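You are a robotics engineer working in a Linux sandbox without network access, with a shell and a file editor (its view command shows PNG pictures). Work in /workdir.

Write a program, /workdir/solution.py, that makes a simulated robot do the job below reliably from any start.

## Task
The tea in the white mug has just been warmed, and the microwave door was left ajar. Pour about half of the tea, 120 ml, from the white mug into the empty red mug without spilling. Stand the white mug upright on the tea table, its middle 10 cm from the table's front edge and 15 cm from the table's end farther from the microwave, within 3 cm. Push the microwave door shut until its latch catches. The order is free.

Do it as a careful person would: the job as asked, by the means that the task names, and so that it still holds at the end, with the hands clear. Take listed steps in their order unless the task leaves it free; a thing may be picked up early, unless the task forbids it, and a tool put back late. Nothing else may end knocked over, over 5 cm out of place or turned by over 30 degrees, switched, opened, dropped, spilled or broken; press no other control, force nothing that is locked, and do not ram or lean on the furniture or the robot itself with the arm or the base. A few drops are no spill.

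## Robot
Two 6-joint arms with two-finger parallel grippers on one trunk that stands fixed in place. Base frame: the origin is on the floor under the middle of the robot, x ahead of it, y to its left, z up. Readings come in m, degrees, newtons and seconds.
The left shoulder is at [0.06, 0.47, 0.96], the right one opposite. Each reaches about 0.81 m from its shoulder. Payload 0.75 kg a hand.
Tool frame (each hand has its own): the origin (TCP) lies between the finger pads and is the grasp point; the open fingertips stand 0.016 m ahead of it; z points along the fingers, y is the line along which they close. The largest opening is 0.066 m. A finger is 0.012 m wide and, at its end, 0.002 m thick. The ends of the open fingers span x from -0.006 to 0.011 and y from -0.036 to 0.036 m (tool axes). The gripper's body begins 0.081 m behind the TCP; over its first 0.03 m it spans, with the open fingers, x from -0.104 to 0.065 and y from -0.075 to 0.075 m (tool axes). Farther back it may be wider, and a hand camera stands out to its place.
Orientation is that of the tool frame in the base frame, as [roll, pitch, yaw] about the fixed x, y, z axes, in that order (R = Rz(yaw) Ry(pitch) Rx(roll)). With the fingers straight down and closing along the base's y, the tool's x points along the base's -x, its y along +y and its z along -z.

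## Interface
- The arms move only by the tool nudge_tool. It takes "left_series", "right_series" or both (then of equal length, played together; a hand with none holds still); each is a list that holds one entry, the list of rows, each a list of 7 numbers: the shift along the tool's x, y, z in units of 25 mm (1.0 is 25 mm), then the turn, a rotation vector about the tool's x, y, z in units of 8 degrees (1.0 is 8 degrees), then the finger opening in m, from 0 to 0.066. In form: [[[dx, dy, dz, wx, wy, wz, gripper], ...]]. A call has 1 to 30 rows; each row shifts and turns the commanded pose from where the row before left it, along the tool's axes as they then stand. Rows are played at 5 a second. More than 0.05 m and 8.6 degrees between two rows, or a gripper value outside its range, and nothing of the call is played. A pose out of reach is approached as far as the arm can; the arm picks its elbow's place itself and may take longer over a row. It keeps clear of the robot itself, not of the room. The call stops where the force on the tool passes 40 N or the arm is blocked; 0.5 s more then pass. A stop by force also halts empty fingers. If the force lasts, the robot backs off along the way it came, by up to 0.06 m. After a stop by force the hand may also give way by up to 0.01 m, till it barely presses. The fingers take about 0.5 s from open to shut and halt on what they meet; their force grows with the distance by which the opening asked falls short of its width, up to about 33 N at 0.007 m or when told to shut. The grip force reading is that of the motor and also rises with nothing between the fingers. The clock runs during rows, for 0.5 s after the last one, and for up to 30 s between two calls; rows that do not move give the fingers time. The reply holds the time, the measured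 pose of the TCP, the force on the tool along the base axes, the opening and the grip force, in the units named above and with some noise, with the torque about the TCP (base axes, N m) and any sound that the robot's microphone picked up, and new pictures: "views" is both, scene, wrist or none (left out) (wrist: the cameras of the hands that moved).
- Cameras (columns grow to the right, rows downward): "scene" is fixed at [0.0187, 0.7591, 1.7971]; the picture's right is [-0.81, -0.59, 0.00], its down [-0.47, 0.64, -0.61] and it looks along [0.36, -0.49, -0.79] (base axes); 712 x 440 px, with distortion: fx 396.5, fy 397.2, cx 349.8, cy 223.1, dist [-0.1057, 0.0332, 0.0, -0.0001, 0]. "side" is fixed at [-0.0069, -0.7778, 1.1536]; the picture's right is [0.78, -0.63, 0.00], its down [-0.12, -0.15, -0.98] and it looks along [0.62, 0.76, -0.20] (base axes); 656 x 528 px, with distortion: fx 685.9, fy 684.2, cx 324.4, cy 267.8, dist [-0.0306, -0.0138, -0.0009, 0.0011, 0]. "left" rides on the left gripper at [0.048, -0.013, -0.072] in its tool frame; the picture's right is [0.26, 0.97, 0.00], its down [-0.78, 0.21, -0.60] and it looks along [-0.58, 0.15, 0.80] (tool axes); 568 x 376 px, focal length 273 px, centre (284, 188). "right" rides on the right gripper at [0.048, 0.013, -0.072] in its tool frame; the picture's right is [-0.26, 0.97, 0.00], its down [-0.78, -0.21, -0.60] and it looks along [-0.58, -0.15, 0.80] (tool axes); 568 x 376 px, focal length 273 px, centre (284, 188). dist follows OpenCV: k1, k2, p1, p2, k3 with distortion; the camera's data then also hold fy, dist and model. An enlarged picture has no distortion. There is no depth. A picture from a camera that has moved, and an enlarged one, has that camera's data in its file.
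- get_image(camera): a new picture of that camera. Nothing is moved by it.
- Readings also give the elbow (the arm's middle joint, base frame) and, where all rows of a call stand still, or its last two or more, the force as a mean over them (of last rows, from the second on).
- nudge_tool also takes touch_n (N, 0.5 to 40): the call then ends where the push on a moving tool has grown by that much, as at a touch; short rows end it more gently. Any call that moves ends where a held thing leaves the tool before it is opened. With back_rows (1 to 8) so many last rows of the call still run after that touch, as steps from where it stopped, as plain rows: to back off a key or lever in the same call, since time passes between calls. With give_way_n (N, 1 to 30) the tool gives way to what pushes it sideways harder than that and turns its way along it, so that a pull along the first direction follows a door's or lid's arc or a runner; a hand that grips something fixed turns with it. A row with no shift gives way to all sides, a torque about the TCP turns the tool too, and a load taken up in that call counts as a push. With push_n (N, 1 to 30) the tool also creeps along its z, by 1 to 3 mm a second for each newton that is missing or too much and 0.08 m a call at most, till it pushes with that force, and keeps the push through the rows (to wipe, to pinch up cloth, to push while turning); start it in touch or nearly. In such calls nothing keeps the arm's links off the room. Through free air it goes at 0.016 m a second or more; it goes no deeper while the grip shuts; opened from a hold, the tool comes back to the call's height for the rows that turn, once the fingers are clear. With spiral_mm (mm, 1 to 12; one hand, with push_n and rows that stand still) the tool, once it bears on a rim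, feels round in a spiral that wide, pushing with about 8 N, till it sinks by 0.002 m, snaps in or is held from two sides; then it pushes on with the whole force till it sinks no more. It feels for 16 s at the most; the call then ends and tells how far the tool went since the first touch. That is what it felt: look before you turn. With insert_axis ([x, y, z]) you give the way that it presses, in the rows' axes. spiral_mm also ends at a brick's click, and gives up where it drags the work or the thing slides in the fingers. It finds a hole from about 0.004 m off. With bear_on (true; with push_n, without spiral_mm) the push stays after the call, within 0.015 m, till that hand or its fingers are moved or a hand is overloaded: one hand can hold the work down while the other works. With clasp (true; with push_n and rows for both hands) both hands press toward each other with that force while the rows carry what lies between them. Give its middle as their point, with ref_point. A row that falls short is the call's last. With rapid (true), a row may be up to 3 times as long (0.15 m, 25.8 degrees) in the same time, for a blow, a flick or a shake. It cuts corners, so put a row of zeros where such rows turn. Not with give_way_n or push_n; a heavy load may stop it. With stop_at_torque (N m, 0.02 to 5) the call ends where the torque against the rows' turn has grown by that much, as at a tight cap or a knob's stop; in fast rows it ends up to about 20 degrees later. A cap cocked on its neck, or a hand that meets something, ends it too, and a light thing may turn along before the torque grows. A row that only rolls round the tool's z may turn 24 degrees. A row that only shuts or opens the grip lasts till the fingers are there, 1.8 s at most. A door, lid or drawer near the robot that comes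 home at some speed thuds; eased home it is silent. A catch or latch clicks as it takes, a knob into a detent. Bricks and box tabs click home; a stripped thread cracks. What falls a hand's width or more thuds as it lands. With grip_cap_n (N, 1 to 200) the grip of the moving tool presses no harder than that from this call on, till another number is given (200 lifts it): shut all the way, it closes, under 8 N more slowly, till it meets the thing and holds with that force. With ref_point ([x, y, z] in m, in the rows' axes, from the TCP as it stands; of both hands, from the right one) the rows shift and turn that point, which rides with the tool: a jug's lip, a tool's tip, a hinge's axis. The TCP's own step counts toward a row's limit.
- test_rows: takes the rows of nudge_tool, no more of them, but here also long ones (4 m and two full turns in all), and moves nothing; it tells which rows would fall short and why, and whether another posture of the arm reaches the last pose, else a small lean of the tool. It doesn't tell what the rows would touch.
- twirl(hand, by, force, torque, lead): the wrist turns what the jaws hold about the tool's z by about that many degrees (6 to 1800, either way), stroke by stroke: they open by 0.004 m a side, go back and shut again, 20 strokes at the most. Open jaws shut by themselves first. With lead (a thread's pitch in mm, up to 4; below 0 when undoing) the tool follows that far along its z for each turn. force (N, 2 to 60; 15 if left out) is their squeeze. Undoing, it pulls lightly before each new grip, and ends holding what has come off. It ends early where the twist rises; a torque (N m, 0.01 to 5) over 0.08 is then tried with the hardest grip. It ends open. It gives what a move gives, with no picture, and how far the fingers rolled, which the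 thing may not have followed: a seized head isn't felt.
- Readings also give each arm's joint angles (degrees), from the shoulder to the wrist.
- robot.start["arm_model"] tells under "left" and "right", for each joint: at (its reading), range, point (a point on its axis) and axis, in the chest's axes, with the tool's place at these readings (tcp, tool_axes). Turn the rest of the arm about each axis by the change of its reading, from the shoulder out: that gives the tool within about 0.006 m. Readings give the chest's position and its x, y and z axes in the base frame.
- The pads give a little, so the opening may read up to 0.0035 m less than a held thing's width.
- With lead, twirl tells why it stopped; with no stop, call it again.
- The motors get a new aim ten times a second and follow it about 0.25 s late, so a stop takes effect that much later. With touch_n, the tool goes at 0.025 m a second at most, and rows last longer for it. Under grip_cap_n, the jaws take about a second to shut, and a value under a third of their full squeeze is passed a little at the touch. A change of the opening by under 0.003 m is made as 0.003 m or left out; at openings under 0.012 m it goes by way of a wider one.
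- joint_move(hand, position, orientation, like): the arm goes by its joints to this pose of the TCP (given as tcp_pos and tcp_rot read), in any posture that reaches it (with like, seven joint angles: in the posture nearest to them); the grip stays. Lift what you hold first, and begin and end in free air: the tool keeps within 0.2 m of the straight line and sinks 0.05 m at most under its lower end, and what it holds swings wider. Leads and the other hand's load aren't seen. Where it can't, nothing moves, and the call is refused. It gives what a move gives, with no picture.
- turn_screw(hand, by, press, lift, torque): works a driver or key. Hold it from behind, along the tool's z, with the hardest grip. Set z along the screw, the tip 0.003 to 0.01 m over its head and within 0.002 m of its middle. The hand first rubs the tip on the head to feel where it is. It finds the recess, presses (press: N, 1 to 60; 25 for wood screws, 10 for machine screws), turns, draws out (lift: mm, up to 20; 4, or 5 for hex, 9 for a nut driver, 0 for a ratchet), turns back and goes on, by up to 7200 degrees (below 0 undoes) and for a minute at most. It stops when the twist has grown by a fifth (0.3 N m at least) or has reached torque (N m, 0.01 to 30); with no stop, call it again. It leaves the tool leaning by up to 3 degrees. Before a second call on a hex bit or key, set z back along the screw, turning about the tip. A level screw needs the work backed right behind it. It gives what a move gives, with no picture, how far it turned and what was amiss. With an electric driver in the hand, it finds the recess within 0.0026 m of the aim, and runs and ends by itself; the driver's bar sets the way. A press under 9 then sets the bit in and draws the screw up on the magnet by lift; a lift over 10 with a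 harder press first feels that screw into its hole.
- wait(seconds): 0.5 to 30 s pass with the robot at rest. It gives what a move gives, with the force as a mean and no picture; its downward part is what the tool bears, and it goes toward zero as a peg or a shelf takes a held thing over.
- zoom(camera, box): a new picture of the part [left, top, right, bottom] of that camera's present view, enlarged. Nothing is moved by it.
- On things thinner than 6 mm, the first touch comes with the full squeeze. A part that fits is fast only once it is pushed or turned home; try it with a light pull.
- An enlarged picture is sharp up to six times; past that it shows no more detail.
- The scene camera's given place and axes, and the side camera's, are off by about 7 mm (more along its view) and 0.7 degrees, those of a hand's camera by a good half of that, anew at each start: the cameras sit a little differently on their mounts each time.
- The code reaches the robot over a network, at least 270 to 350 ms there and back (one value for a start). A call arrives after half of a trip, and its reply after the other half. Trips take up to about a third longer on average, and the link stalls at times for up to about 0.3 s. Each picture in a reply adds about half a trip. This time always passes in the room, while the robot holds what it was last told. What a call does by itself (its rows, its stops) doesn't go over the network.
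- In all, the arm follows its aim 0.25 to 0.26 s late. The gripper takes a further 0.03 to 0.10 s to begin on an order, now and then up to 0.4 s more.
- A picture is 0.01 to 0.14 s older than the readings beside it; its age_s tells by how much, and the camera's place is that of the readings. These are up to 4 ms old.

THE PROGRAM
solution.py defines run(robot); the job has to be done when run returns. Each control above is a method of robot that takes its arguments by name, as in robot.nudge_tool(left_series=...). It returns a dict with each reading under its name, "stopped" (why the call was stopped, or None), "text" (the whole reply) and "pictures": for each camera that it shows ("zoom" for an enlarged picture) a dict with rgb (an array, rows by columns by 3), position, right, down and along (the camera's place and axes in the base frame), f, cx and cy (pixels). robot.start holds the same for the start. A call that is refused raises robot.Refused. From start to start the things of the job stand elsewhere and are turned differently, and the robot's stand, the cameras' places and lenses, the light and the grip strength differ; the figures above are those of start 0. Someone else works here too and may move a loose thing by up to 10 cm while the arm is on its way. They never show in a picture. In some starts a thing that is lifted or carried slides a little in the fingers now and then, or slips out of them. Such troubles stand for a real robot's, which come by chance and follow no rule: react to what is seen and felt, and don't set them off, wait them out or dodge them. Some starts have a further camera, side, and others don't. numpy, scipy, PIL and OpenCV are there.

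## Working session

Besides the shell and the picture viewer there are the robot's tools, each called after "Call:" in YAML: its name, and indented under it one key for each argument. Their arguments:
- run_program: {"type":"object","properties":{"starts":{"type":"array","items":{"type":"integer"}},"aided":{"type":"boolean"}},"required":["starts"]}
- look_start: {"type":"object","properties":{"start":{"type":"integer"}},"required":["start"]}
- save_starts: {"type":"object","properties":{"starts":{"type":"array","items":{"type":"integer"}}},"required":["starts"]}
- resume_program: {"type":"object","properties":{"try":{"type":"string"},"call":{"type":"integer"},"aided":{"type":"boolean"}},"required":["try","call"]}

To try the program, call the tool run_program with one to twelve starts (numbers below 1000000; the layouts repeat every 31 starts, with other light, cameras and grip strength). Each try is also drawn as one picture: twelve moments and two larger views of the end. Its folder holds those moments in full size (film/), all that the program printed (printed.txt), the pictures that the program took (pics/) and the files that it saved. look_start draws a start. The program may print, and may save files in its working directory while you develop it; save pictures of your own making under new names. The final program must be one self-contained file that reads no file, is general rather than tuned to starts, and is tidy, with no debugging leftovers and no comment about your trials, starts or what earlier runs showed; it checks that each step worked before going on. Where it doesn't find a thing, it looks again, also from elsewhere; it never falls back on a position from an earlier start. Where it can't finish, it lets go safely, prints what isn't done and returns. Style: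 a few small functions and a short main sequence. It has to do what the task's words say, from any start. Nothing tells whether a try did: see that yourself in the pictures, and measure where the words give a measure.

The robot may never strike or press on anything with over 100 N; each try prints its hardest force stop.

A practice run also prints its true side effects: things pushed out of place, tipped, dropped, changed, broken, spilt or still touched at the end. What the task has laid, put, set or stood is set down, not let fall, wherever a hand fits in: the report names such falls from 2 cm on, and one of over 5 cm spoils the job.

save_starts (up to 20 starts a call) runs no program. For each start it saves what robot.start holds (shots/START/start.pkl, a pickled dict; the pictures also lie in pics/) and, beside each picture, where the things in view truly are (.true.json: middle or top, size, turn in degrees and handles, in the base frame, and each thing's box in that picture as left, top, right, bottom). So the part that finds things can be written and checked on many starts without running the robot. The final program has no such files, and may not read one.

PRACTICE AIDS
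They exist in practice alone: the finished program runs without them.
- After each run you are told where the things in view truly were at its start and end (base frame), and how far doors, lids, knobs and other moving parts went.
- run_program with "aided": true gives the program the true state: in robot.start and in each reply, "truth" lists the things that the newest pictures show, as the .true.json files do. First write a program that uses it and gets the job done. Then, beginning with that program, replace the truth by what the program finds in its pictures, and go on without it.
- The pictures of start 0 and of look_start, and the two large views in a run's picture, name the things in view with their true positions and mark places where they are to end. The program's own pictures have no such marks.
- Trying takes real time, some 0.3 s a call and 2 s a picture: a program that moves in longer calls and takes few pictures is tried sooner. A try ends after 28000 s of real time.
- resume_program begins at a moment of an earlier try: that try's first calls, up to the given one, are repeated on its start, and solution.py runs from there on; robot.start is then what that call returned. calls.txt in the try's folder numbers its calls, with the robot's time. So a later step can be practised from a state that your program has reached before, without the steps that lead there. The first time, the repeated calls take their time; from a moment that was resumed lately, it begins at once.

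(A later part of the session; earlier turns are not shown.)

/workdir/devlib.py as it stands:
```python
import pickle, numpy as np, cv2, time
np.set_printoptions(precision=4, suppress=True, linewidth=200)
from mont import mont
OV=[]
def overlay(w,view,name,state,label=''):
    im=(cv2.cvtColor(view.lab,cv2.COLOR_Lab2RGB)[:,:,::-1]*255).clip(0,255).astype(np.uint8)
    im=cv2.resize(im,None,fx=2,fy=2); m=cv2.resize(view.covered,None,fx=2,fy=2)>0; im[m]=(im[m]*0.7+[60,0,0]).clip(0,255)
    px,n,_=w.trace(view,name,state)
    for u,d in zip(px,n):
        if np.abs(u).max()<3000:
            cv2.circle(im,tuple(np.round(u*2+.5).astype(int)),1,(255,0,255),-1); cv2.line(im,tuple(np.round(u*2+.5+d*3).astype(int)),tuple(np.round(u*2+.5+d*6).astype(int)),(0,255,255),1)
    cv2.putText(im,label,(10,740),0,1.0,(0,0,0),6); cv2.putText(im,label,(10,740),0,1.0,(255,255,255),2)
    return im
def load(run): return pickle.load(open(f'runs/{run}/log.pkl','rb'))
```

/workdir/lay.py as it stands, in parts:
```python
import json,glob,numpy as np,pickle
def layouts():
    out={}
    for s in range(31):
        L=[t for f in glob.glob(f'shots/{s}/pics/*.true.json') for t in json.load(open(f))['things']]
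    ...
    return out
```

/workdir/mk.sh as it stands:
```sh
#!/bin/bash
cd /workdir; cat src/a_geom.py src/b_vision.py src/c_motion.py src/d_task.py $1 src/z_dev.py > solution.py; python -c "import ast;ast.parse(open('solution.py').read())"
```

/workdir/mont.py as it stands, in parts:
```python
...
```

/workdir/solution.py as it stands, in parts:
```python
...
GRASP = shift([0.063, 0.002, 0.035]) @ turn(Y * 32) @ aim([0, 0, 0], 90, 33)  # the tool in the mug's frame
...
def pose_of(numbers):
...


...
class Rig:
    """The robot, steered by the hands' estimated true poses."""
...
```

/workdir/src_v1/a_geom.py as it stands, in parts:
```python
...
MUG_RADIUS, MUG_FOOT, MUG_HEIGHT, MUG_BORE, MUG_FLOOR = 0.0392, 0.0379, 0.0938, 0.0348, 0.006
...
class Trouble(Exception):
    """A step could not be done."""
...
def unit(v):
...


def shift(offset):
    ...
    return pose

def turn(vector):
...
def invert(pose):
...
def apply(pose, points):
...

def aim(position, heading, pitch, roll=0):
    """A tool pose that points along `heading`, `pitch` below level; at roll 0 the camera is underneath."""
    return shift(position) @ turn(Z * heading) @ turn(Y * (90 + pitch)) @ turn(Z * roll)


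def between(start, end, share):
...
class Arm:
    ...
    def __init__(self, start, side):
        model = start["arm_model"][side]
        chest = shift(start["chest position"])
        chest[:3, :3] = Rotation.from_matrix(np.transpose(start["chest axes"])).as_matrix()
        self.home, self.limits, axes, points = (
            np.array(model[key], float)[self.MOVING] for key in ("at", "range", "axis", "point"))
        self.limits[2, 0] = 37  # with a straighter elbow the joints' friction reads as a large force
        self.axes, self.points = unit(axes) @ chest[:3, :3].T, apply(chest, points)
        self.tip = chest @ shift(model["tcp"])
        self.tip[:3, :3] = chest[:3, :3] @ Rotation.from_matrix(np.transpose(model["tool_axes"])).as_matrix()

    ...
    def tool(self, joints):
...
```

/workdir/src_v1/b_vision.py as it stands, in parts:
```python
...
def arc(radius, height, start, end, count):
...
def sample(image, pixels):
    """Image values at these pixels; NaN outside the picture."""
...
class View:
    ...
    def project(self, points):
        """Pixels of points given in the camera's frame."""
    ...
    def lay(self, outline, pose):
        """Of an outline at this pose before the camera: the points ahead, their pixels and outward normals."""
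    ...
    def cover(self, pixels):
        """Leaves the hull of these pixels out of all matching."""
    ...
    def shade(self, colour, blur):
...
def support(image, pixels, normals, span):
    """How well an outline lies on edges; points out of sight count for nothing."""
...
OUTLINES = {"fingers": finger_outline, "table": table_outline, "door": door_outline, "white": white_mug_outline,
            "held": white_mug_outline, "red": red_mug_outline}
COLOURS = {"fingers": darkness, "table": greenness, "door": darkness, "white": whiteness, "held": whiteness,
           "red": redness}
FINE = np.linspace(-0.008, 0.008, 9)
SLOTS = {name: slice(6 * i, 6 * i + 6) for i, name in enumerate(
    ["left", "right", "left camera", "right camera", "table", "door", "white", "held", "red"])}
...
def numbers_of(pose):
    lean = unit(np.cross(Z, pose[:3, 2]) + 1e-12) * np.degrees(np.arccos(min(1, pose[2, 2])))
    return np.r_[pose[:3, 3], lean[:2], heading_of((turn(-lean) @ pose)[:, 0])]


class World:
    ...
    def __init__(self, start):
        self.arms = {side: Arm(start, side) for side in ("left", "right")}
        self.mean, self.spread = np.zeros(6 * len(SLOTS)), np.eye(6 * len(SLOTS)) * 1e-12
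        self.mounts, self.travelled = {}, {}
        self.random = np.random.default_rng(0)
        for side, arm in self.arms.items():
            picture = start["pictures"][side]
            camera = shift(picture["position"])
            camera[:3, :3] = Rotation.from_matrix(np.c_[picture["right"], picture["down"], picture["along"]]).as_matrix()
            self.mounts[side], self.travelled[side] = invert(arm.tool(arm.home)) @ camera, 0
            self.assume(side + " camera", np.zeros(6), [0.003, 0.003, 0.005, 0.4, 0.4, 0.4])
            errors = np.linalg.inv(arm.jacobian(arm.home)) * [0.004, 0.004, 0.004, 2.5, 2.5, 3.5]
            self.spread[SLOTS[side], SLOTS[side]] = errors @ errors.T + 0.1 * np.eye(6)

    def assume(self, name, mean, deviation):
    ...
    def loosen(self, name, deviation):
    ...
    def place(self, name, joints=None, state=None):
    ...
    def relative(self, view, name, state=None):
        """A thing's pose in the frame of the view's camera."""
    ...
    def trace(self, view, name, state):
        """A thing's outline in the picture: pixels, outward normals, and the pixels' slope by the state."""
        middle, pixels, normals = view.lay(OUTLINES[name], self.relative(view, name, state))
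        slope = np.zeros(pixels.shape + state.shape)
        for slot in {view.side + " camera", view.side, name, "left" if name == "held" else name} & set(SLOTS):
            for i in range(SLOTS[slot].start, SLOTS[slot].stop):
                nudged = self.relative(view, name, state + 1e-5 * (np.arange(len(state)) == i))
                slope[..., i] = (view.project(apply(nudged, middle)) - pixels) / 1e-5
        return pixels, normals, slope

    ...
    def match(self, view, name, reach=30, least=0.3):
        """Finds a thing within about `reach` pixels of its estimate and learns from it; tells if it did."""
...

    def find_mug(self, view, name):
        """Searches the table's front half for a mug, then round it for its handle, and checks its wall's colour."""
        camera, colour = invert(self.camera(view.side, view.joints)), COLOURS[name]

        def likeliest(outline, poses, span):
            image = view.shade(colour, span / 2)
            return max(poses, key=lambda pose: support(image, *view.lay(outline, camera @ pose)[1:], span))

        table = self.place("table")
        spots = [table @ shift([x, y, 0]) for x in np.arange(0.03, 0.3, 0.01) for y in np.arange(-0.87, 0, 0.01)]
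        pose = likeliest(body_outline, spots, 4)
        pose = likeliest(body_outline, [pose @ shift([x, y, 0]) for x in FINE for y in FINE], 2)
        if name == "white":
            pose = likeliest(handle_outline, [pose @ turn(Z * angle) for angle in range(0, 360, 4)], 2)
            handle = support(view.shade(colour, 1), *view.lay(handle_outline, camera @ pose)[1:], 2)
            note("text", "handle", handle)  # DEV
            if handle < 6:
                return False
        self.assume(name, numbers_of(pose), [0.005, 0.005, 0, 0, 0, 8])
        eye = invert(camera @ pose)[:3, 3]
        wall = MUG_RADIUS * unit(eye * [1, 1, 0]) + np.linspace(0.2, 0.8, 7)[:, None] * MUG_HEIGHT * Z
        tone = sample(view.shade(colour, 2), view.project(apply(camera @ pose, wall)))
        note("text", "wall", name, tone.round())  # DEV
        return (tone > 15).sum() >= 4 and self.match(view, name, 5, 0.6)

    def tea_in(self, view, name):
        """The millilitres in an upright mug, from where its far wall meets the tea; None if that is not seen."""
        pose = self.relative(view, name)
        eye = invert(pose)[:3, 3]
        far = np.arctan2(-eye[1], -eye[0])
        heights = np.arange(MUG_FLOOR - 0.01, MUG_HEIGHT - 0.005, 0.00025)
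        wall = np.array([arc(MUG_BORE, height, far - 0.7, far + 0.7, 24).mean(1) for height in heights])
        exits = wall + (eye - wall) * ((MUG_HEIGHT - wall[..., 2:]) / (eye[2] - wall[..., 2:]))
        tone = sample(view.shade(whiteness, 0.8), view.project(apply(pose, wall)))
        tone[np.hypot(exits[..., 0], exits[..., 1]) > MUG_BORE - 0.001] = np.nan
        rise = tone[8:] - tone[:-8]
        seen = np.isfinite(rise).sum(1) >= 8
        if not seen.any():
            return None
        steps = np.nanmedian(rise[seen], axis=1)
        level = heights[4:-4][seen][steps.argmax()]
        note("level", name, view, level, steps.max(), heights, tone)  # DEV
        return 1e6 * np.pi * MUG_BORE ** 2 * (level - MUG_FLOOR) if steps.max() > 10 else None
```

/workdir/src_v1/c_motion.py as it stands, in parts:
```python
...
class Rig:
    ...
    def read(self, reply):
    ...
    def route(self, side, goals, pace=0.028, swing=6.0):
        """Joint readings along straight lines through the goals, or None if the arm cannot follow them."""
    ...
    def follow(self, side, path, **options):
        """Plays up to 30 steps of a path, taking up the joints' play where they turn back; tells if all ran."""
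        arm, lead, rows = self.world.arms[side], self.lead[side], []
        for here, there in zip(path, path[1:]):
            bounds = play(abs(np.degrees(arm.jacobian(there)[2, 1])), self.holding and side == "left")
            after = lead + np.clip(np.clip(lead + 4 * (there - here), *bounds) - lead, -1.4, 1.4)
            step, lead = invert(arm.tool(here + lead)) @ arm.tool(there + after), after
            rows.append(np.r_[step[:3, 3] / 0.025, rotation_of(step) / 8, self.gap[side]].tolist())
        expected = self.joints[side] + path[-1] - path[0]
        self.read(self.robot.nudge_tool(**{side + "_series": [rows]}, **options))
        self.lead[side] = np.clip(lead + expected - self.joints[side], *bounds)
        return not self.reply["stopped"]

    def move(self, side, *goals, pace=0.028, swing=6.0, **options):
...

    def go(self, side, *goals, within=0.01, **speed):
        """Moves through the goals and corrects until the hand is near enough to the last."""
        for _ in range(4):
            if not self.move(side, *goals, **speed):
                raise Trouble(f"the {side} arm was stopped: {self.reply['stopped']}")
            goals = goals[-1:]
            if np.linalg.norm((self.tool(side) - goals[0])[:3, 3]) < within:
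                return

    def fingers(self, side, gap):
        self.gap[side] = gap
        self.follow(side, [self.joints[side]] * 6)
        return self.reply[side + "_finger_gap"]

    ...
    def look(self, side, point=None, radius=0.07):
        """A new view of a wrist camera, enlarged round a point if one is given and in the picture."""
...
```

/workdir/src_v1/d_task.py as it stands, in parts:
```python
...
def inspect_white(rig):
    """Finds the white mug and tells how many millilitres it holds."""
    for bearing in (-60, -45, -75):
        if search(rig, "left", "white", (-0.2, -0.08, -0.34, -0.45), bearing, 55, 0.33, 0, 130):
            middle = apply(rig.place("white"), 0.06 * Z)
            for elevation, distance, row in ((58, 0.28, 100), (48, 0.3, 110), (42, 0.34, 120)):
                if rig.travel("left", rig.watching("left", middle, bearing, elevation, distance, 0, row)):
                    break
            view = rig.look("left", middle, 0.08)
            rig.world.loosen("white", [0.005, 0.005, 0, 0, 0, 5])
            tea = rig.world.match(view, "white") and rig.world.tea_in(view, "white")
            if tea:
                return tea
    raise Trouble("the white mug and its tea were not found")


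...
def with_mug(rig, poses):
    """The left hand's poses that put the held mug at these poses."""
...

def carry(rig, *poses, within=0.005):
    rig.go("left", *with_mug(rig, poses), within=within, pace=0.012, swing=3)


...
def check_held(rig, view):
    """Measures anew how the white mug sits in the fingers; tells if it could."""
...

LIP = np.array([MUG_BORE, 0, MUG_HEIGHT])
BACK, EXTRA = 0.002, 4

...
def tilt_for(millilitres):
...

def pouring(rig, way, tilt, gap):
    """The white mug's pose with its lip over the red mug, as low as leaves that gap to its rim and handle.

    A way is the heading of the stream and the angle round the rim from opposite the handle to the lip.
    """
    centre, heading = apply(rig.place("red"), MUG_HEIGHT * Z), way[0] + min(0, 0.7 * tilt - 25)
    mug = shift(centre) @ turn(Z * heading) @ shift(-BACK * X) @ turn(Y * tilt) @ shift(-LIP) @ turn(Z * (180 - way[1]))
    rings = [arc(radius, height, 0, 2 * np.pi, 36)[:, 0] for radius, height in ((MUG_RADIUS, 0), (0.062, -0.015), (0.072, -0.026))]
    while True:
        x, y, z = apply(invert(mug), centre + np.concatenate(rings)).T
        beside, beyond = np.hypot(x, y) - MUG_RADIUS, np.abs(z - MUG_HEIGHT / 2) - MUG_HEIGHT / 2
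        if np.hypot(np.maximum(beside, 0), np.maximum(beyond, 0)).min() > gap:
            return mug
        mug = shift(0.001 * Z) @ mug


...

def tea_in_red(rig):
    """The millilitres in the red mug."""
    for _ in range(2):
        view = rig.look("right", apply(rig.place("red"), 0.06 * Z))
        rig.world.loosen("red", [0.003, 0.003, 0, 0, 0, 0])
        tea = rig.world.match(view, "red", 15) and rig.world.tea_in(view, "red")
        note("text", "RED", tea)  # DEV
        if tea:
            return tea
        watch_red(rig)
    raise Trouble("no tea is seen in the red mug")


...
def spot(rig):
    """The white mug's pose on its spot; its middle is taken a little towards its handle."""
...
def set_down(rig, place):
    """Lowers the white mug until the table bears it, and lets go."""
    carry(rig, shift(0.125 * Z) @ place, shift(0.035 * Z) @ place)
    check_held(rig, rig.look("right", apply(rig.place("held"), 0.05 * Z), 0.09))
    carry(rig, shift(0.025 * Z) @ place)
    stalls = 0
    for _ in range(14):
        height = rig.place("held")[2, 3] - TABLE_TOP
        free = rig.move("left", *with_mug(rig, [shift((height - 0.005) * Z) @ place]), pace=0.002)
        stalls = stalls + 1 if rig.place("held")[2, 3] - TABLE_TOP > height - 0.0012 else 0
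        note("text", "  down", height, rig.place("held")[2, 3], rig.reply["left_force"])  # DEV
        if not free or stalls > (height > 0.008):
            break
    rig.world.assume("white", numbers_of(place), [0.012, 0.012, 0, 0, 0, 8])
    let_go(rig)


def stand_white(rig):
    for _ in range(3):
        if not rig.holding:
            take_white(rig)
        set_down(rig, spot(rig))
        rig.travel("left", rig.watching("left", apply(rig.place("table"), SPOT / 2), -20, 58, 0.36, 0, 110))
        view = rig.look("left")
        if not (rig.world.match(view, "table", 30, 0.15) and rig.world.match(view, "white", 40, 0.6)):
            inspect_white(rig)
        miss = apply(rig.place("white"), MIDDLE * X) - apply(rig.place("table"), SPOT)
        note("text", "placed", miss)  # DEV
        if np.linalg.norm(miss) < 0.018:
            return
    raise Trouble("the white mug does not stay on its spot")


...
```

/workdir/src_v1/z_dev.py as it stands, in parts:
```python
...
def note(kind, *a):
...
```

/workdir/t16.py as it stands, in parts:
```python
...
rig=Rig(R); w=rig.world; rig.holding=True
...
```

```bash
cd /workdir; cat t16.py; python - <<'E'
import re
def sub(path, old, new):
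    s=open(path).read(); assert s.count(old)==1,(path,old,s.count(old)); open(path,'w').write(s.replace(old,new))
def cut(path, start, end, new):
    s=open(path).read(); i=s.index(start); j=s.index(end,i); open(path,'w').write(s[:i]+new+s[j:])

a,b,c,d=('src/a_geom.py','src/b_vision.py','src/c_motion.py','src/d_task.py')
sub(a,'''as_matrix()

    def links''','''as_matrix()
        self.wrist = apply(invert(self.tip), self.points[4])

    def links''')
sub(a,'''def aim(position''','''def tilt_of(pose):
    return np.degrees(np.arccos(min(1, pose[2, 2])))


def aim(position''')
sub(b,"* np.degrees(np.arccos(min(1, pose[2, 2])))","* tilt_of(pose)")

# handle search in the close view
sub(b,"self.mounts, self.travelled = {}, {}","self.mounts, self.travelled, self.outlines = {}, {}, dict(OUTLINES)")
sub(b,"view.lay(OUTLINES[name], self.relative","view.lay(self.outlines[name], self.relative")
cut(b,"    def find_mug(","    def tea_in(",'''    def likeliest(self, view, name, outline, poses, span):
        """The pose at which an outline lies best on edges of a thing's colour, and how well."""
        camera, image = invert(self.camera(view.side, view.joints)), view.shade(COLOURS[name], span / 2)
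        scores = [support(image, *view.lay(outline, camera @ pose)[1:], span) for pose in poses]
        return poses[np.argmax(scores)], max(scores)

    def find_mug(self, view, name):
        """Searches the table's front half for a mug's body and checks its wall's colour; tells if it is there."""
        pose = self.place("table")
        for xs, ys, span in ((np.arange(0.03, 0.3, 0.01), np.arange(-0.87, 0, 0.01), 4), (FINE, FINE, 2)):
            pose = self.likeliest(view, name, body_outline, [pose @ shift([x, y, 0]) for x in xs for y in ys], span)[0]
        self.assume(name, numbers_of(pose), [0.005, 0.005, 0, 0, 0, 0])
        self.outlines["white"] = body_outline if name == "white" else self.outlines["white"]
        pose = self.relative(view, name)
        wall = MUG_RADIUS * unit(invert(pose)[:3, 3] * [1, 1, 0]) + np.linspace(0.2, 0.8, 7)[:, None] * MUG_HEIGHT * Z
        tone = sample(view.shade(COLOURS[name], 2), view.project(apply(pose, wall)))
        note("text", "wall", name, tone.round())  # DEV
        return (tone > 15).sum() >= 4 and self.match(view, name, 5, 0.6)

    def find_handle(self, view):
        """Searches round the white mug's body for its handle; tells if it is there."""
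        poses = [self.place("white") @ turn(Z * angle) for angle in range(0, 360, 2)]
        pose, score = self.likeliest(view, "white", handle_outline, poses, 4)
        note("text", "handle", score, numbers_of(pose)[5])  # DEV
        self.mean[SLOTS["white"]], self.outlines["white"] = numbers_of(pose), white_mug_outline
        self.loosen("white", [0, 0, 0, 0, 0, 5])
        return score > 10 and self.match(view, "white", 10)

''')
sub(d,'''[0.005, 0.005, 0, 0, 0, 5])
            tea = rig.world.match(view, "white") and rig''','''[0.005, 0.005, 0, 0, 0, 0])
            tea = rig.world.match(view, "white") and rig.world.find_handle(view) and rig''')

# stairs
sub(c,"np.clip(lead + expected - self.joints[side], *bounds)",'np.clip(0 if self.reply["stopped"] else lead + expected - self.joints[side], *bounds)')
cut(c,"    def go(self","    def fingers(",'''    def stairs(self, side, goal):
        """The way to a goal; on a long arm shoulder and elbow take turns on it, the rising one first.

        Where these two work against each other, their friction reads as a force that stops the arm.
        """
        path, arm, start = self.route(side, [goal]), self.world.arms[side], self.tool(side)
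        if path is None:
            return [goal]
        here, there, rise = path[0], path[-1], np.array([0, -1, -1, 0, 0, 0])
        shoulder, elbow = (there - here)[1:3]
        long = min(here[2], there[2]) < (88 if self.holding and side == "left" and elbow > 0 else 58)
        if not long or shoulder * elbow > -0.06:
            return [goal]
        corner = np.where(rise, np.minimum(here, there), (here + there) / 2)
        count, poses = 2 + int(np.abs(there - here)[1:3].max() / 4), []
        postures = np.r_[np.linspace(here, corner, count) + rise, np.linspace(corner, there, count)]
        for posture, share in zip(postures, np.linspace(0, 1, 2 * count)):
            pose, turned = between(start, goal, share), self.world.tool(side, {side: posture})
            poses.append(shift(apply(turned, arm.wrist) - apply(pose, arm.wrist)) @ pose)
        note("text", "  stairs", here.round(), there.round(), bool(self.route(side, poses)))  # DEV
        return poses if self.route(side, poses) else [goal]

    def go(self, side, goal, within=0.01, **speed):
        """Moves to a goal and corrects until the hand is near enough."""
        for _ in range(4):
            free = self.move(side, *self.stairs(side, goal), **speed)
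            if np.linalg.norm((self.tool(side) - goal)[:3, 3]) < within and free:
                return
        if not free:
            raise Trouble(f"the {side} arm was stopped: {self.reply['stopped']}")

''')
sub(d,'''def carry(rig, *poses, within=0.005):
    rig.go("left", *with_mug(rig, poses), within''','''def carry(rig, pose, within=0.005):
    rig.go("left", *with_mug(rig, [pose]), within''')
sub(d,'''LIP = np.array([MUG_BORE, 0, MUG_HEIGHT])
''','')
cut(d,"def pouring(","def tea_in_red(",'''def rolled(rig, mug, tilts):
    """The poses at these tilts that the held mug reaches from the pose `mug` by the wrist's roll alone."""
    hold, rolls = with_mug(rig, [np.eye(4)])[0], np.arange(100, -120, -2.0)
    reached = np.array([tilt_of(mug @ hold @ turn(Z * roll) @ invert(hold)) for roll in rolls])
    onward = slice(reached.argmin(), None)
    return [mug @ hold @ turn(Z * roll) @ invert(hold) for roll in np.interp(tilts, reached[onward], rolls[onward])]


def clearance(mug, points):
    """How far the nearest of these points is from a mug's body."""
    x, y, z = apply(invert(mug), points).T
    beside, beyond = np.hypot(x, y) - MUG_RADIUS, np.abs(z - MUG_HEIGHT / 2) - MUG_HEIGHT / 2
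    return np.hypot(np.maximum(beside, 0), np.maximum(beyond, 0)).min()


def over_red(rig, yaw, tilt, peak, gap):
    """The white mug's pose at this tilt, on the roll that brings its lip over the red mug and leaves that gap."""
    centre = apply(rig.place("red"), MUG_HEIGHT * Z)
    rings = ((MUG_RADIUS, 0), (0.062, -0.015), (0.072, -0.026))  # the rim, and wherever the handle may be
    red = centre + np.concatenate([arc(radius, height, 0, 2 * np.pi, 36)[:, 0] for radius, height in rings])
    wanted, flowing, *others = rolled(rig, turn(Z * yaw), [tilt, peak - 4, *np.linspace(0, peak, 9)])
    lip = apply(flowing, MUG_BORE * unit(flowing[2, :3] * [-1, -1, 0]) + MUG_HEIGHT * Z)
    offset = centre - lip - BACK * unit(flowing[:3, 2] * [1, 1, 0])
    while min(clearance(mug, red - offset) for mug in others) < gap:
        offset = offset + 0.001 * Z
    return shift(offset) @ wanted


def choose_yaw(rig, peak):
    """The white mug's plainest turn for pouring that keeps the elbow and the wrist well bent."""
    def ease(yaw):
        path = rig.route("left", with_mug(rig, [over_red(rig, yaw, tilt, peak, 0.035) for tilt in (0, peak)]))
        note("text", "  way", yaw, path and path[-1].round())  # DEV
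        return min(0, path[-1][2] - 65, -20 - path[-1][4]) if path else -np.inf

    return max((176, 170, 182, 164, 188, 158, 152, 146), key=ease)


def line_up(rig, first, peak):
    """Lowers the white mug over the red one by sight, tilted to `first`; tells if the red one is in its place."""
    yaw = choose_yaw(rig, peak)
    for tilt, gap in [(0, 0.035), (first, 0.024)] + 3 * [(first, 0.012)]:
        carry(rig, over_red(rig, yaw, tilt, peak, gap), within=gap / 4)
        view = rig.look("right", apply(rig.place("held") + rig.place("red"), 0.05 * Z) / 2, 0.125)
        if not check_held(rig, view):
            raise Trouble("the white mug is not seen in the hand")
        view.cover(view.lay(body_outline, rig.world.relative(view, "held"))[1])
        rig.world.loosen("red", [0.003, 0.003, 0, 0, 0, 0])
        if not rig.world.match(view, "red", 20):
            return False
        miss = apply(over_red(rig, yaw, peak, peak, 0.012) - rolled(rig, rig.place("held"), [peak])[0], MUG_HEIGHT * Z)
        note("text", "miss", miss * 1000)  # DEV
        if np.linalg.norm(miss) < 0.004:
            break
    return True


def withdraw(rig):
    """Rolls the white mug upright and carries it to above its spot."""
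    rig.move("left", *with_mug(rig, rolled(rig, rig.place("held"), [0])), swing=4)
    carry(rig, shift(0.125 * Z) @ spot(rig), within=0.02)


def pour(rig, tea, rest):
    """Tips the mug in one brisk stroke, since a trickle runs down its wall; tells if the red mug was there for it."""
    first, peak = tilt_for(tea) - 8, tilt_for(rest) + EXTRA
    ready = line_up(rig, first, peak)
    if ready:
        tilts = np.r_[np.arange(peak, first, -3)[::-1], np.full(8, peak), np.arange(peak - 6, first, -6)]
        note("text", "POUR", tea, first, peak, tilt_of(rig.place("held")))  # DEV
        rig.move("left", *with_mug(rig, rolled(rig, rig.place("held"), tilts)), swing=8)
    withdraw(rig)
    return ready


''')
sub(d,'''    carry(rig, shift(0.125 * Z) @ place, shift(0.035 * Z) @ place)
''','''    carry(rig, shift(0.035 * Z) @ place)
''')
sub(d,'''        set_down(rig, spot(rig))''','''        withdraw(rig)
        set_down(rig, spot(rig))''')
sub('src/z_dev.py',"view.lay(OUTLINES[name]","view.lay(w.outlines[name]")
E
./mk.sh
```

```text
from devlib import *
from lay import layouts
exec(open('solution.py').read().split('# ---------------- development')[0])
def note(*a): pass
class R: start=pickle.load(open('shots/0/start.pkl','rb'))
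rig=Rig(R); w=rig.world; rig.holding=True
for s,(W,Rd,T) in layouts().items():
    w.assume('table',T,np.zeros(6)); o=''
    for yaw,d in ((0,(0,0)),(14,(0,0)),(7,(0,-.06)),(7,(0,-.1)),(7,(-.0,.1))):
        w.assume('red',Rd+np.r_[d,0,0,0,0],np.zeros(6)); w.assume('held',[0,0,0,2,-4,yaw],np.zeros(6))
        rig.joints['left']=rig.postures('left',shift(.125*Z)@pose_of(W)@GRASP,-1)[0]
        t=time.time(); way=choose_way(rig,70); t=time.time()-t
        path=rig.route("left", with_mug(rig, [pouring(rig, way, tilt, 0.02) for tilt in np.linspace(0, 70, 6)]))
        o+=f' | {way[0]:2d},{way[1]:2d} '+('   --   ' if not path else 'e%3.0f %4.0f'%(np.min(path,axis=0)[2],np.max(path,axis=0)[4]))
    P=rig.postures('left',rig.watching("left", apply(rig.place("table"), SPOT / 2), -20, 58, 0.36, 0, 110),1)
    if s in(0,5,7,9,11,17,20,21,22,25,28): print(s,o,'%.1fs'%t,P[0].round() if P else None)
```

```bash
cd /workdir; cat > t16.py <<'E'
from devlib import *
from lay import layouts
exec(open('solution.py').read().split('# ---------------- development')[0])
N=[]
def note(*a): N.append(a)
class R: start=pickle.load(open('shots/0/start.pkl','rb'))
rig=Rig(R); w=rig.world; rig.holding=True
def jump(pose):
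    N.clear(); goals=rig.stairs('left',with_mug(rig,[pose])[0]); p=rig.route('left',goals,0.012,3)
    if p is None: return ' XX'
    rig.joints['left']=p[-1]
    return ' s%d'%N[-1][-1] if N else ' --'
for s,(W,Rd,T) in layouts().items():
    w.assume('table',T,np.zeros(6)); o=''
    for yaw,d in ((0,(0,0)),(14,(0,0)),(7,(0,-.06)),(7,(-.0,.1))):
        w.assume('red',Rd+np.r_[d,0,0,0,0],np.zeros(6)); w.assume('held',[0,0,0,2,-4,yaw],np.zeros(6))
        rig.joints['left']=rig.postures('left',shift(.125*Z)@pose_of(W)@GRASP,-1)[0]
        t=time.time(); y=choose_yaw(rig,64); t=time.time()-t
        o+=f' | {y}'+jump(over_red(rig,y,0,64,.035)); o+=' e%3.0f w%4.0f r%3.0f'%tuple(rig.joints['left'][[2,4,5]])
        o+=jump(over_red(rig,y,0,64,.012)); o+=jump(shift(.125*Z)@spot(rig))
    print('%2d'%s,o,'%.1fs'%t)
E
OMP_NUM_THREADS=1 python t16.py
```

```text
 0  | 176 -- e 99 w -24 r 46 -- -- | 176 -- e 94 w -41 r 42 -- -- | 176 -- e 84 w -29 r 56 -- s1 | 176 -- e112 w -42 r 33 -- -- 0.3s
 1  | 176 -- e 94 w -33 r 45 -- -- | 176 -- e 88 w -50 r 42 -- -- | 176 -- e 81 w -38 r 53 -- s1 | 176 -- e103 w -51 r 34 -- -- 0.3s
 2  | 176 -- e 91 w -31 r 49 -- -- | 176 -- e 84 w -48 r 45 -- s1 | 176 -- e 76 w -36 r 57 -- s1 | 176 -- e102 w -48 r 36 -- -- 0.3s
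 3  | 176 -- e 93 w -22 r 53 -- -- | 176 -- e 89 w -39 r 46 -- -- | 176 -- e 77 w -28 r 63 -- s1 | 176 -- e108 w -38 r 35 -- -- 0.3s
 4  | 176 -- e 98 w -25 r 46 -- -- | 176 -- e 93 w -43 r 42 -- -- | 176 -- e 84 w -31 r 55 -- s1 | 176 -- e110 w -43 r 33 -- -- 0.3s
 5  | 164 s1 e 46 w -39 r 80 -- s1 | 176 XX e 86 w -31 r 42 XX s1 | 176 XX e 86 w -31 r 42 XX s1 | 176 -- e 76 w -32 r 61 -- s1 0.3s
 6  | 176 -- e 94 w -38 r 44 -- -- | 176 -- e 86 w -54 r 41 -- -- | 176 -- e 81 w -42 r 50 -- s1 | 176 -- e101 w -56 r 33 -- -- 0.3s
 7  | 176 -- e 74 w -21 r 77 -- s1 | 176 -- e 69 w -37 r 61 -- s1 | 170 s1 e 52 w -37 r 77 -- s1 | 176 -- e 95 w -33 r 45 -- -- 0.3s
 8  | 176 -- e 88 w -30 r 52 -- -- | 176 -- e 82 w -47 r 47 -- s1 | 176 -- e 72 w -36 r 61 -- s1 | 176 -- e100 w -46 r 37 -- -- 0.3s
 9  | 176 -- e 93 w -40 r 43 -- -- | 176 -- e 86 w -57 r 40 -- -- | 176 -- e 81 w -44 r 49 -- s1 | 176 -- e 99 w -58 r 33 -- -- 0.3s
10  | 176 -- e 99 w -31 r 43 -- -- | 176 -- e 93 w -48 r 40 -- -- | 176 -- e 86 w -35 r 50 -- -- | 176 -- e109 w -49 r 32 -- -- 0.3s
11  | 176 -- e 68 w -33 r 67 -- s1 | 188 -- e 62 w -36 r 69 -- s1 | 176 s1 e 45 w -42 r 77 -- s1 | 176 -- e 84 w -46 r 46 -- s1 0.3s
12  | 176 -- e 82 w -38 r 51 -- s1 | 176 -- e 74 w -55 r 47 -- s1 | 176 -- e 67 w -43 r 59 -- s1 | 176 -- e 91 w -54 r 38 -- -- 0.3s
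13  | 176 -- e 97 w -26 r 46 -- -- | 176 -- e 92 w -43 r 42 -- -- | 176 -- e 83 w -31 r 55 -- s1 | 176 -- e110 w -44 r 33 -- -- 0.3s
14  | 176 -- e 85 w -30 r 55 -- s1 | 176 -- e 78 w -47 r 49 -- s1 | 176 -- e 68 w -36 r 63 -- s1 | 176 -- e 97 w -46 r 38 -- -- 0.3s
15  | 176 -- e102 w -28 r 42 -- -- | 176 -- e 97 w -45 r 39 -- -- | 176 -- e 89 w -33 r 50 -- -- | 176 -- e112 w -47 r 31 -- -- 0.3s
16  | 176 -- e104 w -32 r 39 -- -- | 176 -- e 98 w -49 r 37 -- -- | 176 -- e 92 w -36 r 46 -- -- | 176 -- e112 w -51 r 30 -- -- 0.3s
17  | 176 -- e 66 w -30 r 72 -- s1 | 182 -- e 60 w -39 r 67 -- s1 | 176 s1 e 41 w -41 r 83 -- s1 | 176 -- e 85 w -42 r 47 -- s1 0.3s
18  | 176 -- e 88 w -36 r 48 -- -- | 176 -- e 81 w -53 r 44 -- s1 | 176 -- e 74 w -41 r 55 -- s1 | 176 -- e 97 w -53 r 36 -- -- 0.3s
19  | 176 -- e 99 w -27 r 45 -- -- | 176 -- e 94 w -44 r 41 -- -- | 176 -- e 85 w -32 r 53 -- s1 | 176 -- e110 w -45 r 33 -- -- 0.3s
20  | 164 s1 e 50 w -39 r 76 -- s1 | 176 s0 e 40 w -44 r 79 -- s1 | 176 XX e 90 w -29 r 39 XX -- | 176 -- e 77 w -34 r 58 -- s1 0.3s
21  | 176 -- e 77 w -31 r 60 -- s1 | 176 -- e 71 w -48 r 53 -- s1 | 176 -- e 59 w -38 r 69 -- s1 | 176 -- e 92 w -46 r 42 -- -- 0.3s
22  | 176 -- e 83 w -26 r 60 -- s1 | 176 -- e 77 w -43 r 52 -- s1 | 176 -- e 65 w -33 r 70 -- s1 | 176 -- e 98 w -41 r 40 -- -- 0.3s
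23  | 176 -- e 79 w -29 r 61 -- s1 | 176 -- e 73 w -46 r 53 -- s1 | 176 -- e 61 w -36 r 70 -- s1 | 176 -- e 94 w -44 r 41 -- -- 0.3s
24  | 176 -- e 89 w -33 r 49 -- -- | 176 -- e 83 w -50 r 45 -- s1 | 176 -- e 75 w -39 r 56 -- s1 | 176 -- e 99 w -51 r 36 -- -- 0.3s
25  | 176 -- e 72 w -39 r 58 -- s1 | 182 -- e 65 w -49 r 56 -- s1 | 182 s1 e 54 w -39 r 72 -- s1 | 176 -- e 83 w -54 r 43 -- s1 0.3s
26  | 176 -- e 89 w -32 r 50 -- -- | 176 -- e 83 w -48 r 46 -- s1 | 176 -- e 74 w -37 r 58 -- s1 | 176 -- e100 w -49 r 36 -- -- 0.3s
27  | 176 -- e101 w -31 r 42 -- -- | 176 -- e 95 w -48 r 39 -- -- | 176 -- e 88 w -35 r 49 -- -- | 176 -- e110 w -50 r 31 -- -- 0.3s
28  | 176 -- e 69 w -26 r 74 -- s1 | 182 -- e 64 w -36 r 67 -- s1 | 170 s1 e 46 w -43 r 76 -- s1 | 176 -- e 89 w -39 r 46 -- -- 0.3s
29  | 176 -- e 91 w -25 r 52 -- -- | 176 -- e 86 w -42 r 46 -- -- | 176 -- e 76 w -31 r 61 -- s1 | 176 -- e105 w -42 r 36 -- -- 0.3s
30  | 176 -- e 92 w -22 r 54 -- -- | 176 -- e 88 w -39 r 47 -- -- | 176 -- e 76 w -28 r 65 -- s1 | 176 -- e107 w -38 r 36 -- -- 0.3s
```

```bash
cd /workdir; cat > edlib.py <<'E'
def sub(path, old, new):
    s=open(path).read(); assert s.count(old)==1,(path,old,s.count(old)); open(path,'w').write(s.replace(old,new))
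def cut(path, start, end, new):
    s=open(path).read(); i=s.index(start); j=s.index(end,i); open(path,'w').write(s[:i]+new+s[j:])
a,b,c,d,z=('src/a_geom.py','src/b_vision.py','src/c_motion.py','src/d_task.py','src/z_dev.py')
E
python - <<'E'
from edlib import *
sub(d,"def over_red(rig, yaw, tilt","def over_red(rig, stance, tilt")
sub(d,"rolled(rig, turn(Z * yaw), [tilt","rolled(rig, stance, [tilt")
cut(d,"def choose_yaw(","def line_up(",'''def choose_stance(rig, peak):
    """The plainest turn and lean of the white mug from which it pours with the elbow and the wrist well bent."""
    def ease(stance):
        path = rig.route("left", with_mug(rig, [over_red(rig, stance, tilt, peak, 0.035) for tilt in (0, peak)]))
        return min(0, path[-1][2] - 65, -20 - path[-1][4]) if path else -np.inf

    return max((turn(Z * yaw) @ turn(X * lean) for lean in (0, 10, 20) for yaw in (176, 168, 184, 160)), key=ease)


''')
sub(d,"yaw = choose_yaw(rig, peak)","stance = choose_stance(rig, peak)\n    note('text', 'stance', numbers_of(stance)[3:].round())  # DEV")
sub(d,"over_red(rig, yaw, tilt, peak, gap)","over_red(rig, stance, tilt, peak, gap)")
sub(d,"over_red(rig, yaw, peak, peak","over_red(rig, stance, peak, peak")
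sub('t16.py',"choose_yaw","choose_stance"); sub('t16.py',"f' | {y}'","' | %3.0f %2.0f'%(numbers_of(y)[5]%360,tilt_of(y))")
sub('t16.py',"    w.assume('table'","    if s not in (0,5,7,11,17,20,25,28): continue\n    w.assume('table'")
sub('t16.py',"(7,(-.0,.1))","(7,(0,-.1))")
E
./mk.sh; OMP_NUM_THREADS=1 python t16.py
```

```text
 0  | 176  0 -- e 99 w -24 r 46 -- -- | 176  0 -- e 94 w -41 r 42 -- -- | 176  0 -- e 84 w -29 r 56 -- s1 | 176  0 -- e 75 w -28 r 66 -- s1 0.5s
 5  | 168 20 -- e 65 w -32 r 24 -- s1 | 184 20 -- e 59 w -27 r 26 -- s1 | 176  0 XX e 86 w -31 r 42 XX s1 | 176  0 XX e 86 w -31 r 42 XX s1 0.4s
 7  | 176  0 -- e 74 w -21 r 77 -- s1 | 176  0 -- e 69 w -37 r 61 -- s1 | 176 20 -- e 70 w -30 r 18 -- s1 | 176 20 s1 e 56 w -26 r 30 -- s1 0.5s
11  | 176  0 -- e 68 w -33 r 67 -- s1 | 176 10 -- e 68 w -49 r 40 -- s1 | 184 20 -- e 65 w -30 r 23 -- s1 | 184 20 s1 e 51 w -26 r 35 -- s1 0.4s
17  | 176  0 -- e 66 w -30 r 72 -- s1 | 176 10 -- e 68 w -45 r 40 -- s1 | 184 20 -- e 62 w -26 r 23 -- s1 | 176 20 s1 e 48 w -33 r 40 -- s1 0.4s
20  | 176 20 -- e 68 w -25 r 15 -- s1 | 184 20 -- e 62 w -30 r 25 -- s1 | 176  0 XX e 90 w -29 r 39 XX -- | 176  0 XX e 90 w -29 r 39 XX -- 0.4s
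25  | 176  0 -- e 72 w -39 r 58 -- s1 | 184  0 -- e 66 w -46 r 57 -- s1 | 176 20 -- e 69 w -48 r 27 -- s1 | 184 20 -- e 61 w -34 r 29 -- s1 0.4s
28  | 176  0 -- e 69 w -26 r 74 -- s1 | 176 10 -- e 72 w -42 r 38 -- s1 | 176 20 -- e 66 w -34 r 25 -- s1 | 176 20 s1 e 51 w -30 r 37 -- s1 0.5s
```

```bash
cd /workdir; python - <<'E'
from edlib import *
sub(d,"def choose_stance(rig, peak)","def choose_stance(rig, first, peak)")
sub(d,"stance = choose_stance(rig, peak)","stance = choose_stance(rig, first, peak)")
sub(d,"    return max((turn(Z * yaw) @ turn(X * lean) for lean in (0, 10, 20) for","    leans = np.clip(first, 0, [0, 10, 20])\n    return max((turn(Z * yaw) @ turn(X * lean) for lean in leans for")
sub('t16.py',"choose_stance(rig,64)","choose_stance(rig,34,64)")
E
./mk.sh; cat > g.sh <<'E'
#!/bin/bash
# g.sh run-prefix : key notes of each start
for f in /workdir/runs/$1_start*; do echo "== $(basename $f)"; grep -E "${2:-POUR|RED|level|placed|door after|gap|match .* held|handle|stance|miss|stairs|stopped|Trouble|Error}" $f/notes.txt | cut -c1-170 | sed 's/  */ /g'; done
E
chmod +x g.sh
```

```text
(no output)
```

Call:
run_program:
  starts: [36,51,48,62]
  aided: true

```text
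start 36: the program ran to its end; ended at 134 s after 72 calls; force stops 8, the hardest at 40 N; side effects: mug is still touched; mug does not stay where it was left; picture: runs/012_start36/film.png
truly, at the start (base frame, m): mug middle [0.547, 0.023, 0.827], turned 180.0 degrees; mug middle [0.495, -0.114, 0.827], turned -173.0 degrees; microwave door middle [0.602, -0.129, 0.916], turned to 20.0 degrees (shut 0.0, open 100.0); microwave power dial middle [0.63, -0.353, 0.967], turned to 180.0 degrees (shut 0.0, open 180.0); teaspoon middle [0.51, -0.289, 0.787], turned -90.0 degrees; microwave timer dial middle [0.63, -0.353, 0.874], turned to 0.0 degrees (shut 0.0, open 300.0); sponge middle [0.611, -0.424, 0.796]
truly, at the end (base frame, m): mug middle [0.515, -0.106, 0.977], turned 178.0 degrees; mug middle [0.495, -0.114, 0.827], turned -173.0 degrees; tea table top [0.56, -0.05, 0.78], turned 90.0 degrees; microwave door middle [0.658, -0.134, 0.916], turned to -0.0 degrees (shut 0.0, open 100.0); microwave power dial middle [0.63, -0.353, 0.967], turned to 180.0 degrees (shut 0.0, open 180.0); teaspoon middle [0.51, -0.289, 0.787], turned -90.0 degrees; microwave timer dial middle [0.63, -0.353, 0.874], turned to 0.0 degrees (shut 0.0, open 300.0); mug middle [0.8, -0.132, 1.087], turned 90.0 degrees; microwave turntable middle [0.793, -0.142, 0.828], turned to 0.0 degrees (shut 0.0, open 90.0); sponge middle [0.611, -0.424, 0.796]; kettle switch middle [0.713, 0.193, 0.818], turned to 0.0 degrees (shut 0.0, open 14.0)
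truly, parts that move: microwave door turns from 0 (shut) to 100 (open) degrees: 20 at the start, -0 to 20 on the way, -0 at the end; microwave power dial turns from 0 (shut) to 180 (open) degrees: 180 at the start, 180 to 180 on the way, 180 at the end; microwave timer dial turns from 0 (shut) to 300 (open) degrees: 0 at the start, 0 to 0 on the way, 0 at the end; kettle lid turns from 0 (shut) to 82 (open) degrees: -0 at the start, -0 to -0 on the way, -0 at the end; kettle switch turns from 0 (shut) to 14 (open) degrees: 0 at the start, 0 to 0 on the way, 0 at the end; microwave turntable turns from 0 (shut) to 90 (open) degrees: 0 at the start, 0 to 0 on the way, 0 at the end
Not done: pouring the tea, because the left arm was stopped: stopped in row 6 (left hand): the force on the tool passed its limit at 40 N (the readings are from after the stop); the commanded pose is now the measured one.
Not done: standing the white mug, because the left arm was stopped: stopped in row 6 (left hand): the force on the tool passed its limit at 40 N (the readings are from after the stop); the commanded pose is now the measured one.

start 51: the program ran to its end; ended at 124 s after 67 calls; force stops 8, the hardest at 40 N; side effects: mug is still touched; mug does not stay where it was left; picture: runs/012_start51/film.png
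truly, at the start (base frame, m): mug middle [0.526, 0.019, 0.827], turned 180.0 degrees; mug middle [0.511, -0.107, 0.827], turned -139.0 degrees; microwave door middle [0.602, -0.129, 0.916], turned to 20.0 degrees (shut 0.0, open 100.0); microwave power dial middle [0.63, -0.353, 0.967], turned to 180.0 degrees (shut 0.0, open 180.0); teaspoon middle [0.51, -0.273, 0.787], turned -90.0 degrees
truly, at the end (base frame, m): mug middle [0.542, -0.061, 0.962], turned 178.0 degrees; mug middle [0.511, -0.107, 0.827], turned -139.0 degrees; tea table top [0.56, -0.05, 0.78], turned 90.0 degrees; microwave door middle [0.658, -0.134, 0.916], turned to -0.0 degrees (shut 0.0, open 100.0); microwave power dial middle [0.63, -0.353, 0.967], turned to 180.0 degrees (shut 0.0, open 180.0); teaspoon middle [0.51, -0.273, 0.787], turned -90.0 degrees; microwave timer dial middle [0.63, -0.353, 0.874], turned to 0.0 degrees (shut 0.0, open 300.0); microwave turntable middle [0.793, -0.142, 0.828], turned to 0.0 degrees (shut 0.0, open 90.0); mug middle [0.8, -0.132, 1.087], turned 90.0 degrees; kettle switch middle [0.713, 0.193, 0.818], turned to 0.0 degrees (shut 0.0, open 14.0); sponge middle [0.611, -0.424, 0.796]; kettle middle [0.81, 0.217, 0.894], turned -90.0 degrees; kettle lid middle [0.811, 0.245, 0.995], turned to -0.0 degrees (shut 0.0, open 82.0)
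truly, parts that move: microwave door turns from 0 (shut) to 100 (open) degrees: 20 at the start, 0 to 20 on the way, -0 at the end; microwave power dial turns from 0 (shut) to 180 (open) degrees: 180 at the start, 180 to 180 on the way, 180 at the end; kettle lid turns from 0 (shut) to 82 (open) degrees: -0 at the start, -0 to -0 on the way, -0 at the end; kettle switch turns from 0 (shut) to 14 (open) degrees: 0 at the start, 0 to 0 on the way, 0 at the end; microwave timer dial turns from 0 (shut) to 300 (open) degrees: 0 at the start, 0 to 0 on the way, 0 at the end; microwave turntable turns from 0 (shut) to 90 (open) degrees: 0 at the start, 0 to 0 on the way, 0 at the end
Not done: pouring the tea, because the left arm was stopped: stopped in row 7 (left hand): the force on the tool passed its limit at 40 N (the readings are from after the stop); the commanded pose is now the measured one.
Not done: standing the white mug, because the left arm was stopped: stopped in row 5 (left hand): the force on the tool passed its limit at 40 N (the readings are from after the stop); the commanded pose is now the measured one.

start 48: the program ran to its end; ended at 153 s after 74 calls; force stops 4, the hardest at 40 N; side effects: none; picture: runs/012_start48/film.png
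truly, at the start (base frame, m): mug middle [0.552, 0.245, 0.827], turned 180.0 degrees; mug middle [0.572, 0.008, 0.827], turned 64.0 degrees; tea table top [0.56, -0.05, 0.78], turned 90.0 degrees; microwave door middle [0.602, -0.129, 0.916], turned to 20.0 degrees (shut 0.0, open 100.0); teaspoon middle [0.51, -0.178, 0.787], turned -90.0 degrees; microwave power dial middle [0.63, -0.353, 0.967], turned to 180.0 degrees (shut 0.0, open 180.0)
truly, at the end (base frame, m): mug middle [0.547, 0.25, 0.827], turned 173.0 degrees; mug middle [0.572, 0.008, 0.827], turned 64.0 degrees; tea table top [0.56, -0.05, 0.78], turned 90.0 degrees; microwave door middle [0.658, -0.134, 0.916], turned to -0.0 degrees (shut 0.0, open 100.0); microwave power dial middle [0.63, -0.353, 0.967], turned to 180.0 degrees (shut 0.0, open 180.0); mug middle [0.8, -0.132, 1.087], turned 90.0 degrees; microwave timer dial middle [0.63, -0.353, 0.874], turned to 0.0 degrees (shut 0.0, open 300.0); teaspoon middle [0.51, -0.178, 0.787], turned -90.0 degrees; microwave turntable middle [0.793, -0.142, 0.828], turned to 0.0 degrees (shut 0.0, open 90.0); kettle switch middle [0.713, 0.193, 0.818], turned to 0.0 degrees (shut 0.0, open 14.0); sponge middle [0.611, -0.424, 0.796]; kettle lid middle [0.811, 0.245, 0.995], turned to -0.0 degrees (shut 0.0, open 82.0)
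truly, parts that move: microwave door turns from 0 (shut) to 100 (open) degrees: 20 at the start, -0 to 20 on the way, -0 at the end; microwave power dial turns from 0 (shut) to 180 (open) degrees: 180 at the start, 180 to 180 on the way, 180 at the end; kettle lid turns from 0 (shut) to 82 (open) degrees: -0 at the start, -0 to -0 on the way, -0 at the end; kettle switch turns from 0 (shut) to 14 (open) degrees: 0 at the start, 0 to 0 on the way, 0 at the end; microwave timer dial turns from 0 (shut) to 300 (open) degrees: 0 at the start, 0 to 0 on the way, 0 at the end; microwave turntable turns from 0 (shut) to 90 (open) degrees: 0 at the start, 0 to 0 on the way, 0 at the end
Not done: pouring the tea, because the left arm was stopped: stopped in row 6 (left hand): the force on the tool passed its limit at 40 N (the readings are from after the stop); the commanded pose is now the measured one.

start 62: the program ran to its end; ended at 277 s after 141 calls; force stops 0; side effects: none; picture: runs/012_start62/film.png
truly, at the start (base frame, m): mug middle [0.539, 0.204, 0.827], turned -180.0 degrees; mug middle [0.503, 0.049, 0.827], turned -36.0 degrees; tea table top [0.56, 0.05, 0.78], turned 90.0 degrees; microwave door middle [0.602, -0.029, 0.916], turned to 20.0 degrees (shut 0.0, open 100.0); teaspoon middle [0.51, -0.125, 0.787], turned -90.0 degrees; microwave power dial middle [0.631, -0.253, 0.967], turned to 180.0 degrees (shut 0.0, open 180.0); microwave timer dial middle [0.631, -0.253, 0.874], turned to 0.0 degrees (shut 0.0, open 300.0)
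truly, at the end (base frame, m): mug middle [0.547, 0.337, 0.827], turned -174.0 degrees; mug middle [0.503, 0.049, 0.827], turned -36.0 degrees; tea table top [0.56, 0.05, 0.78], turned 90.0 degrees; microwave door middle [0.658, -0.034, 0.916], turned to -0.0 degrees (shut 0.0, open 100.0); microwave power dial middle [0.631, -0.253, 0.967], turned to 180.0 degrees (shut 0.0, open 180.0); teaspoon middle [0.51, -0.125, 0.787], turned -90.0 degrees; microwave timer dial middle [0.631, -0.253, 0.874], turned to 0.0 degrees (shut 0.0, open 300.0); mug middle [0.8, -0.032, 1.087], turned 90.0 degrees; kettle switch middle [0.713, 0.293, 0.818], turned to 0.0 degrees (shut 0.0, open 14.0); sponge middle [0.611, -0.324, 0.796]; kettle lid middle [0.81, 0.345, 0.995], turned to -0.0 degrees (shut 0.0, open 82.0)
truly, parts that move: microwave door turns from 0 (shut) to 100 (open) degrees: 20 at the start, -0 to 20 on the way, -0 at the end; microwave power dial turns from 0 (shut) to 180 (open) degrees: 180 at the start, 180 to 180 on the way, 180 at the end; microwave timer dial turns from 0 (shut) to 300 (open) degrees: 0 at the start, 0 to 0 on the way, 0 at the end; kettle lid turns from 0 (shut) to 82 (open) degrees: -0 at the start, -0 to -0 on the way, -0 at the end; kettle switch turns from 0 (shut) to 14 (open) degrees: 0 at the start, 0 to 0 on the way, 0 at the end; microwave turntable turns from 0 (shut) to 90 (open) degrees: 0 at the start, 0 to 0 on the way, 0 at the end
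```

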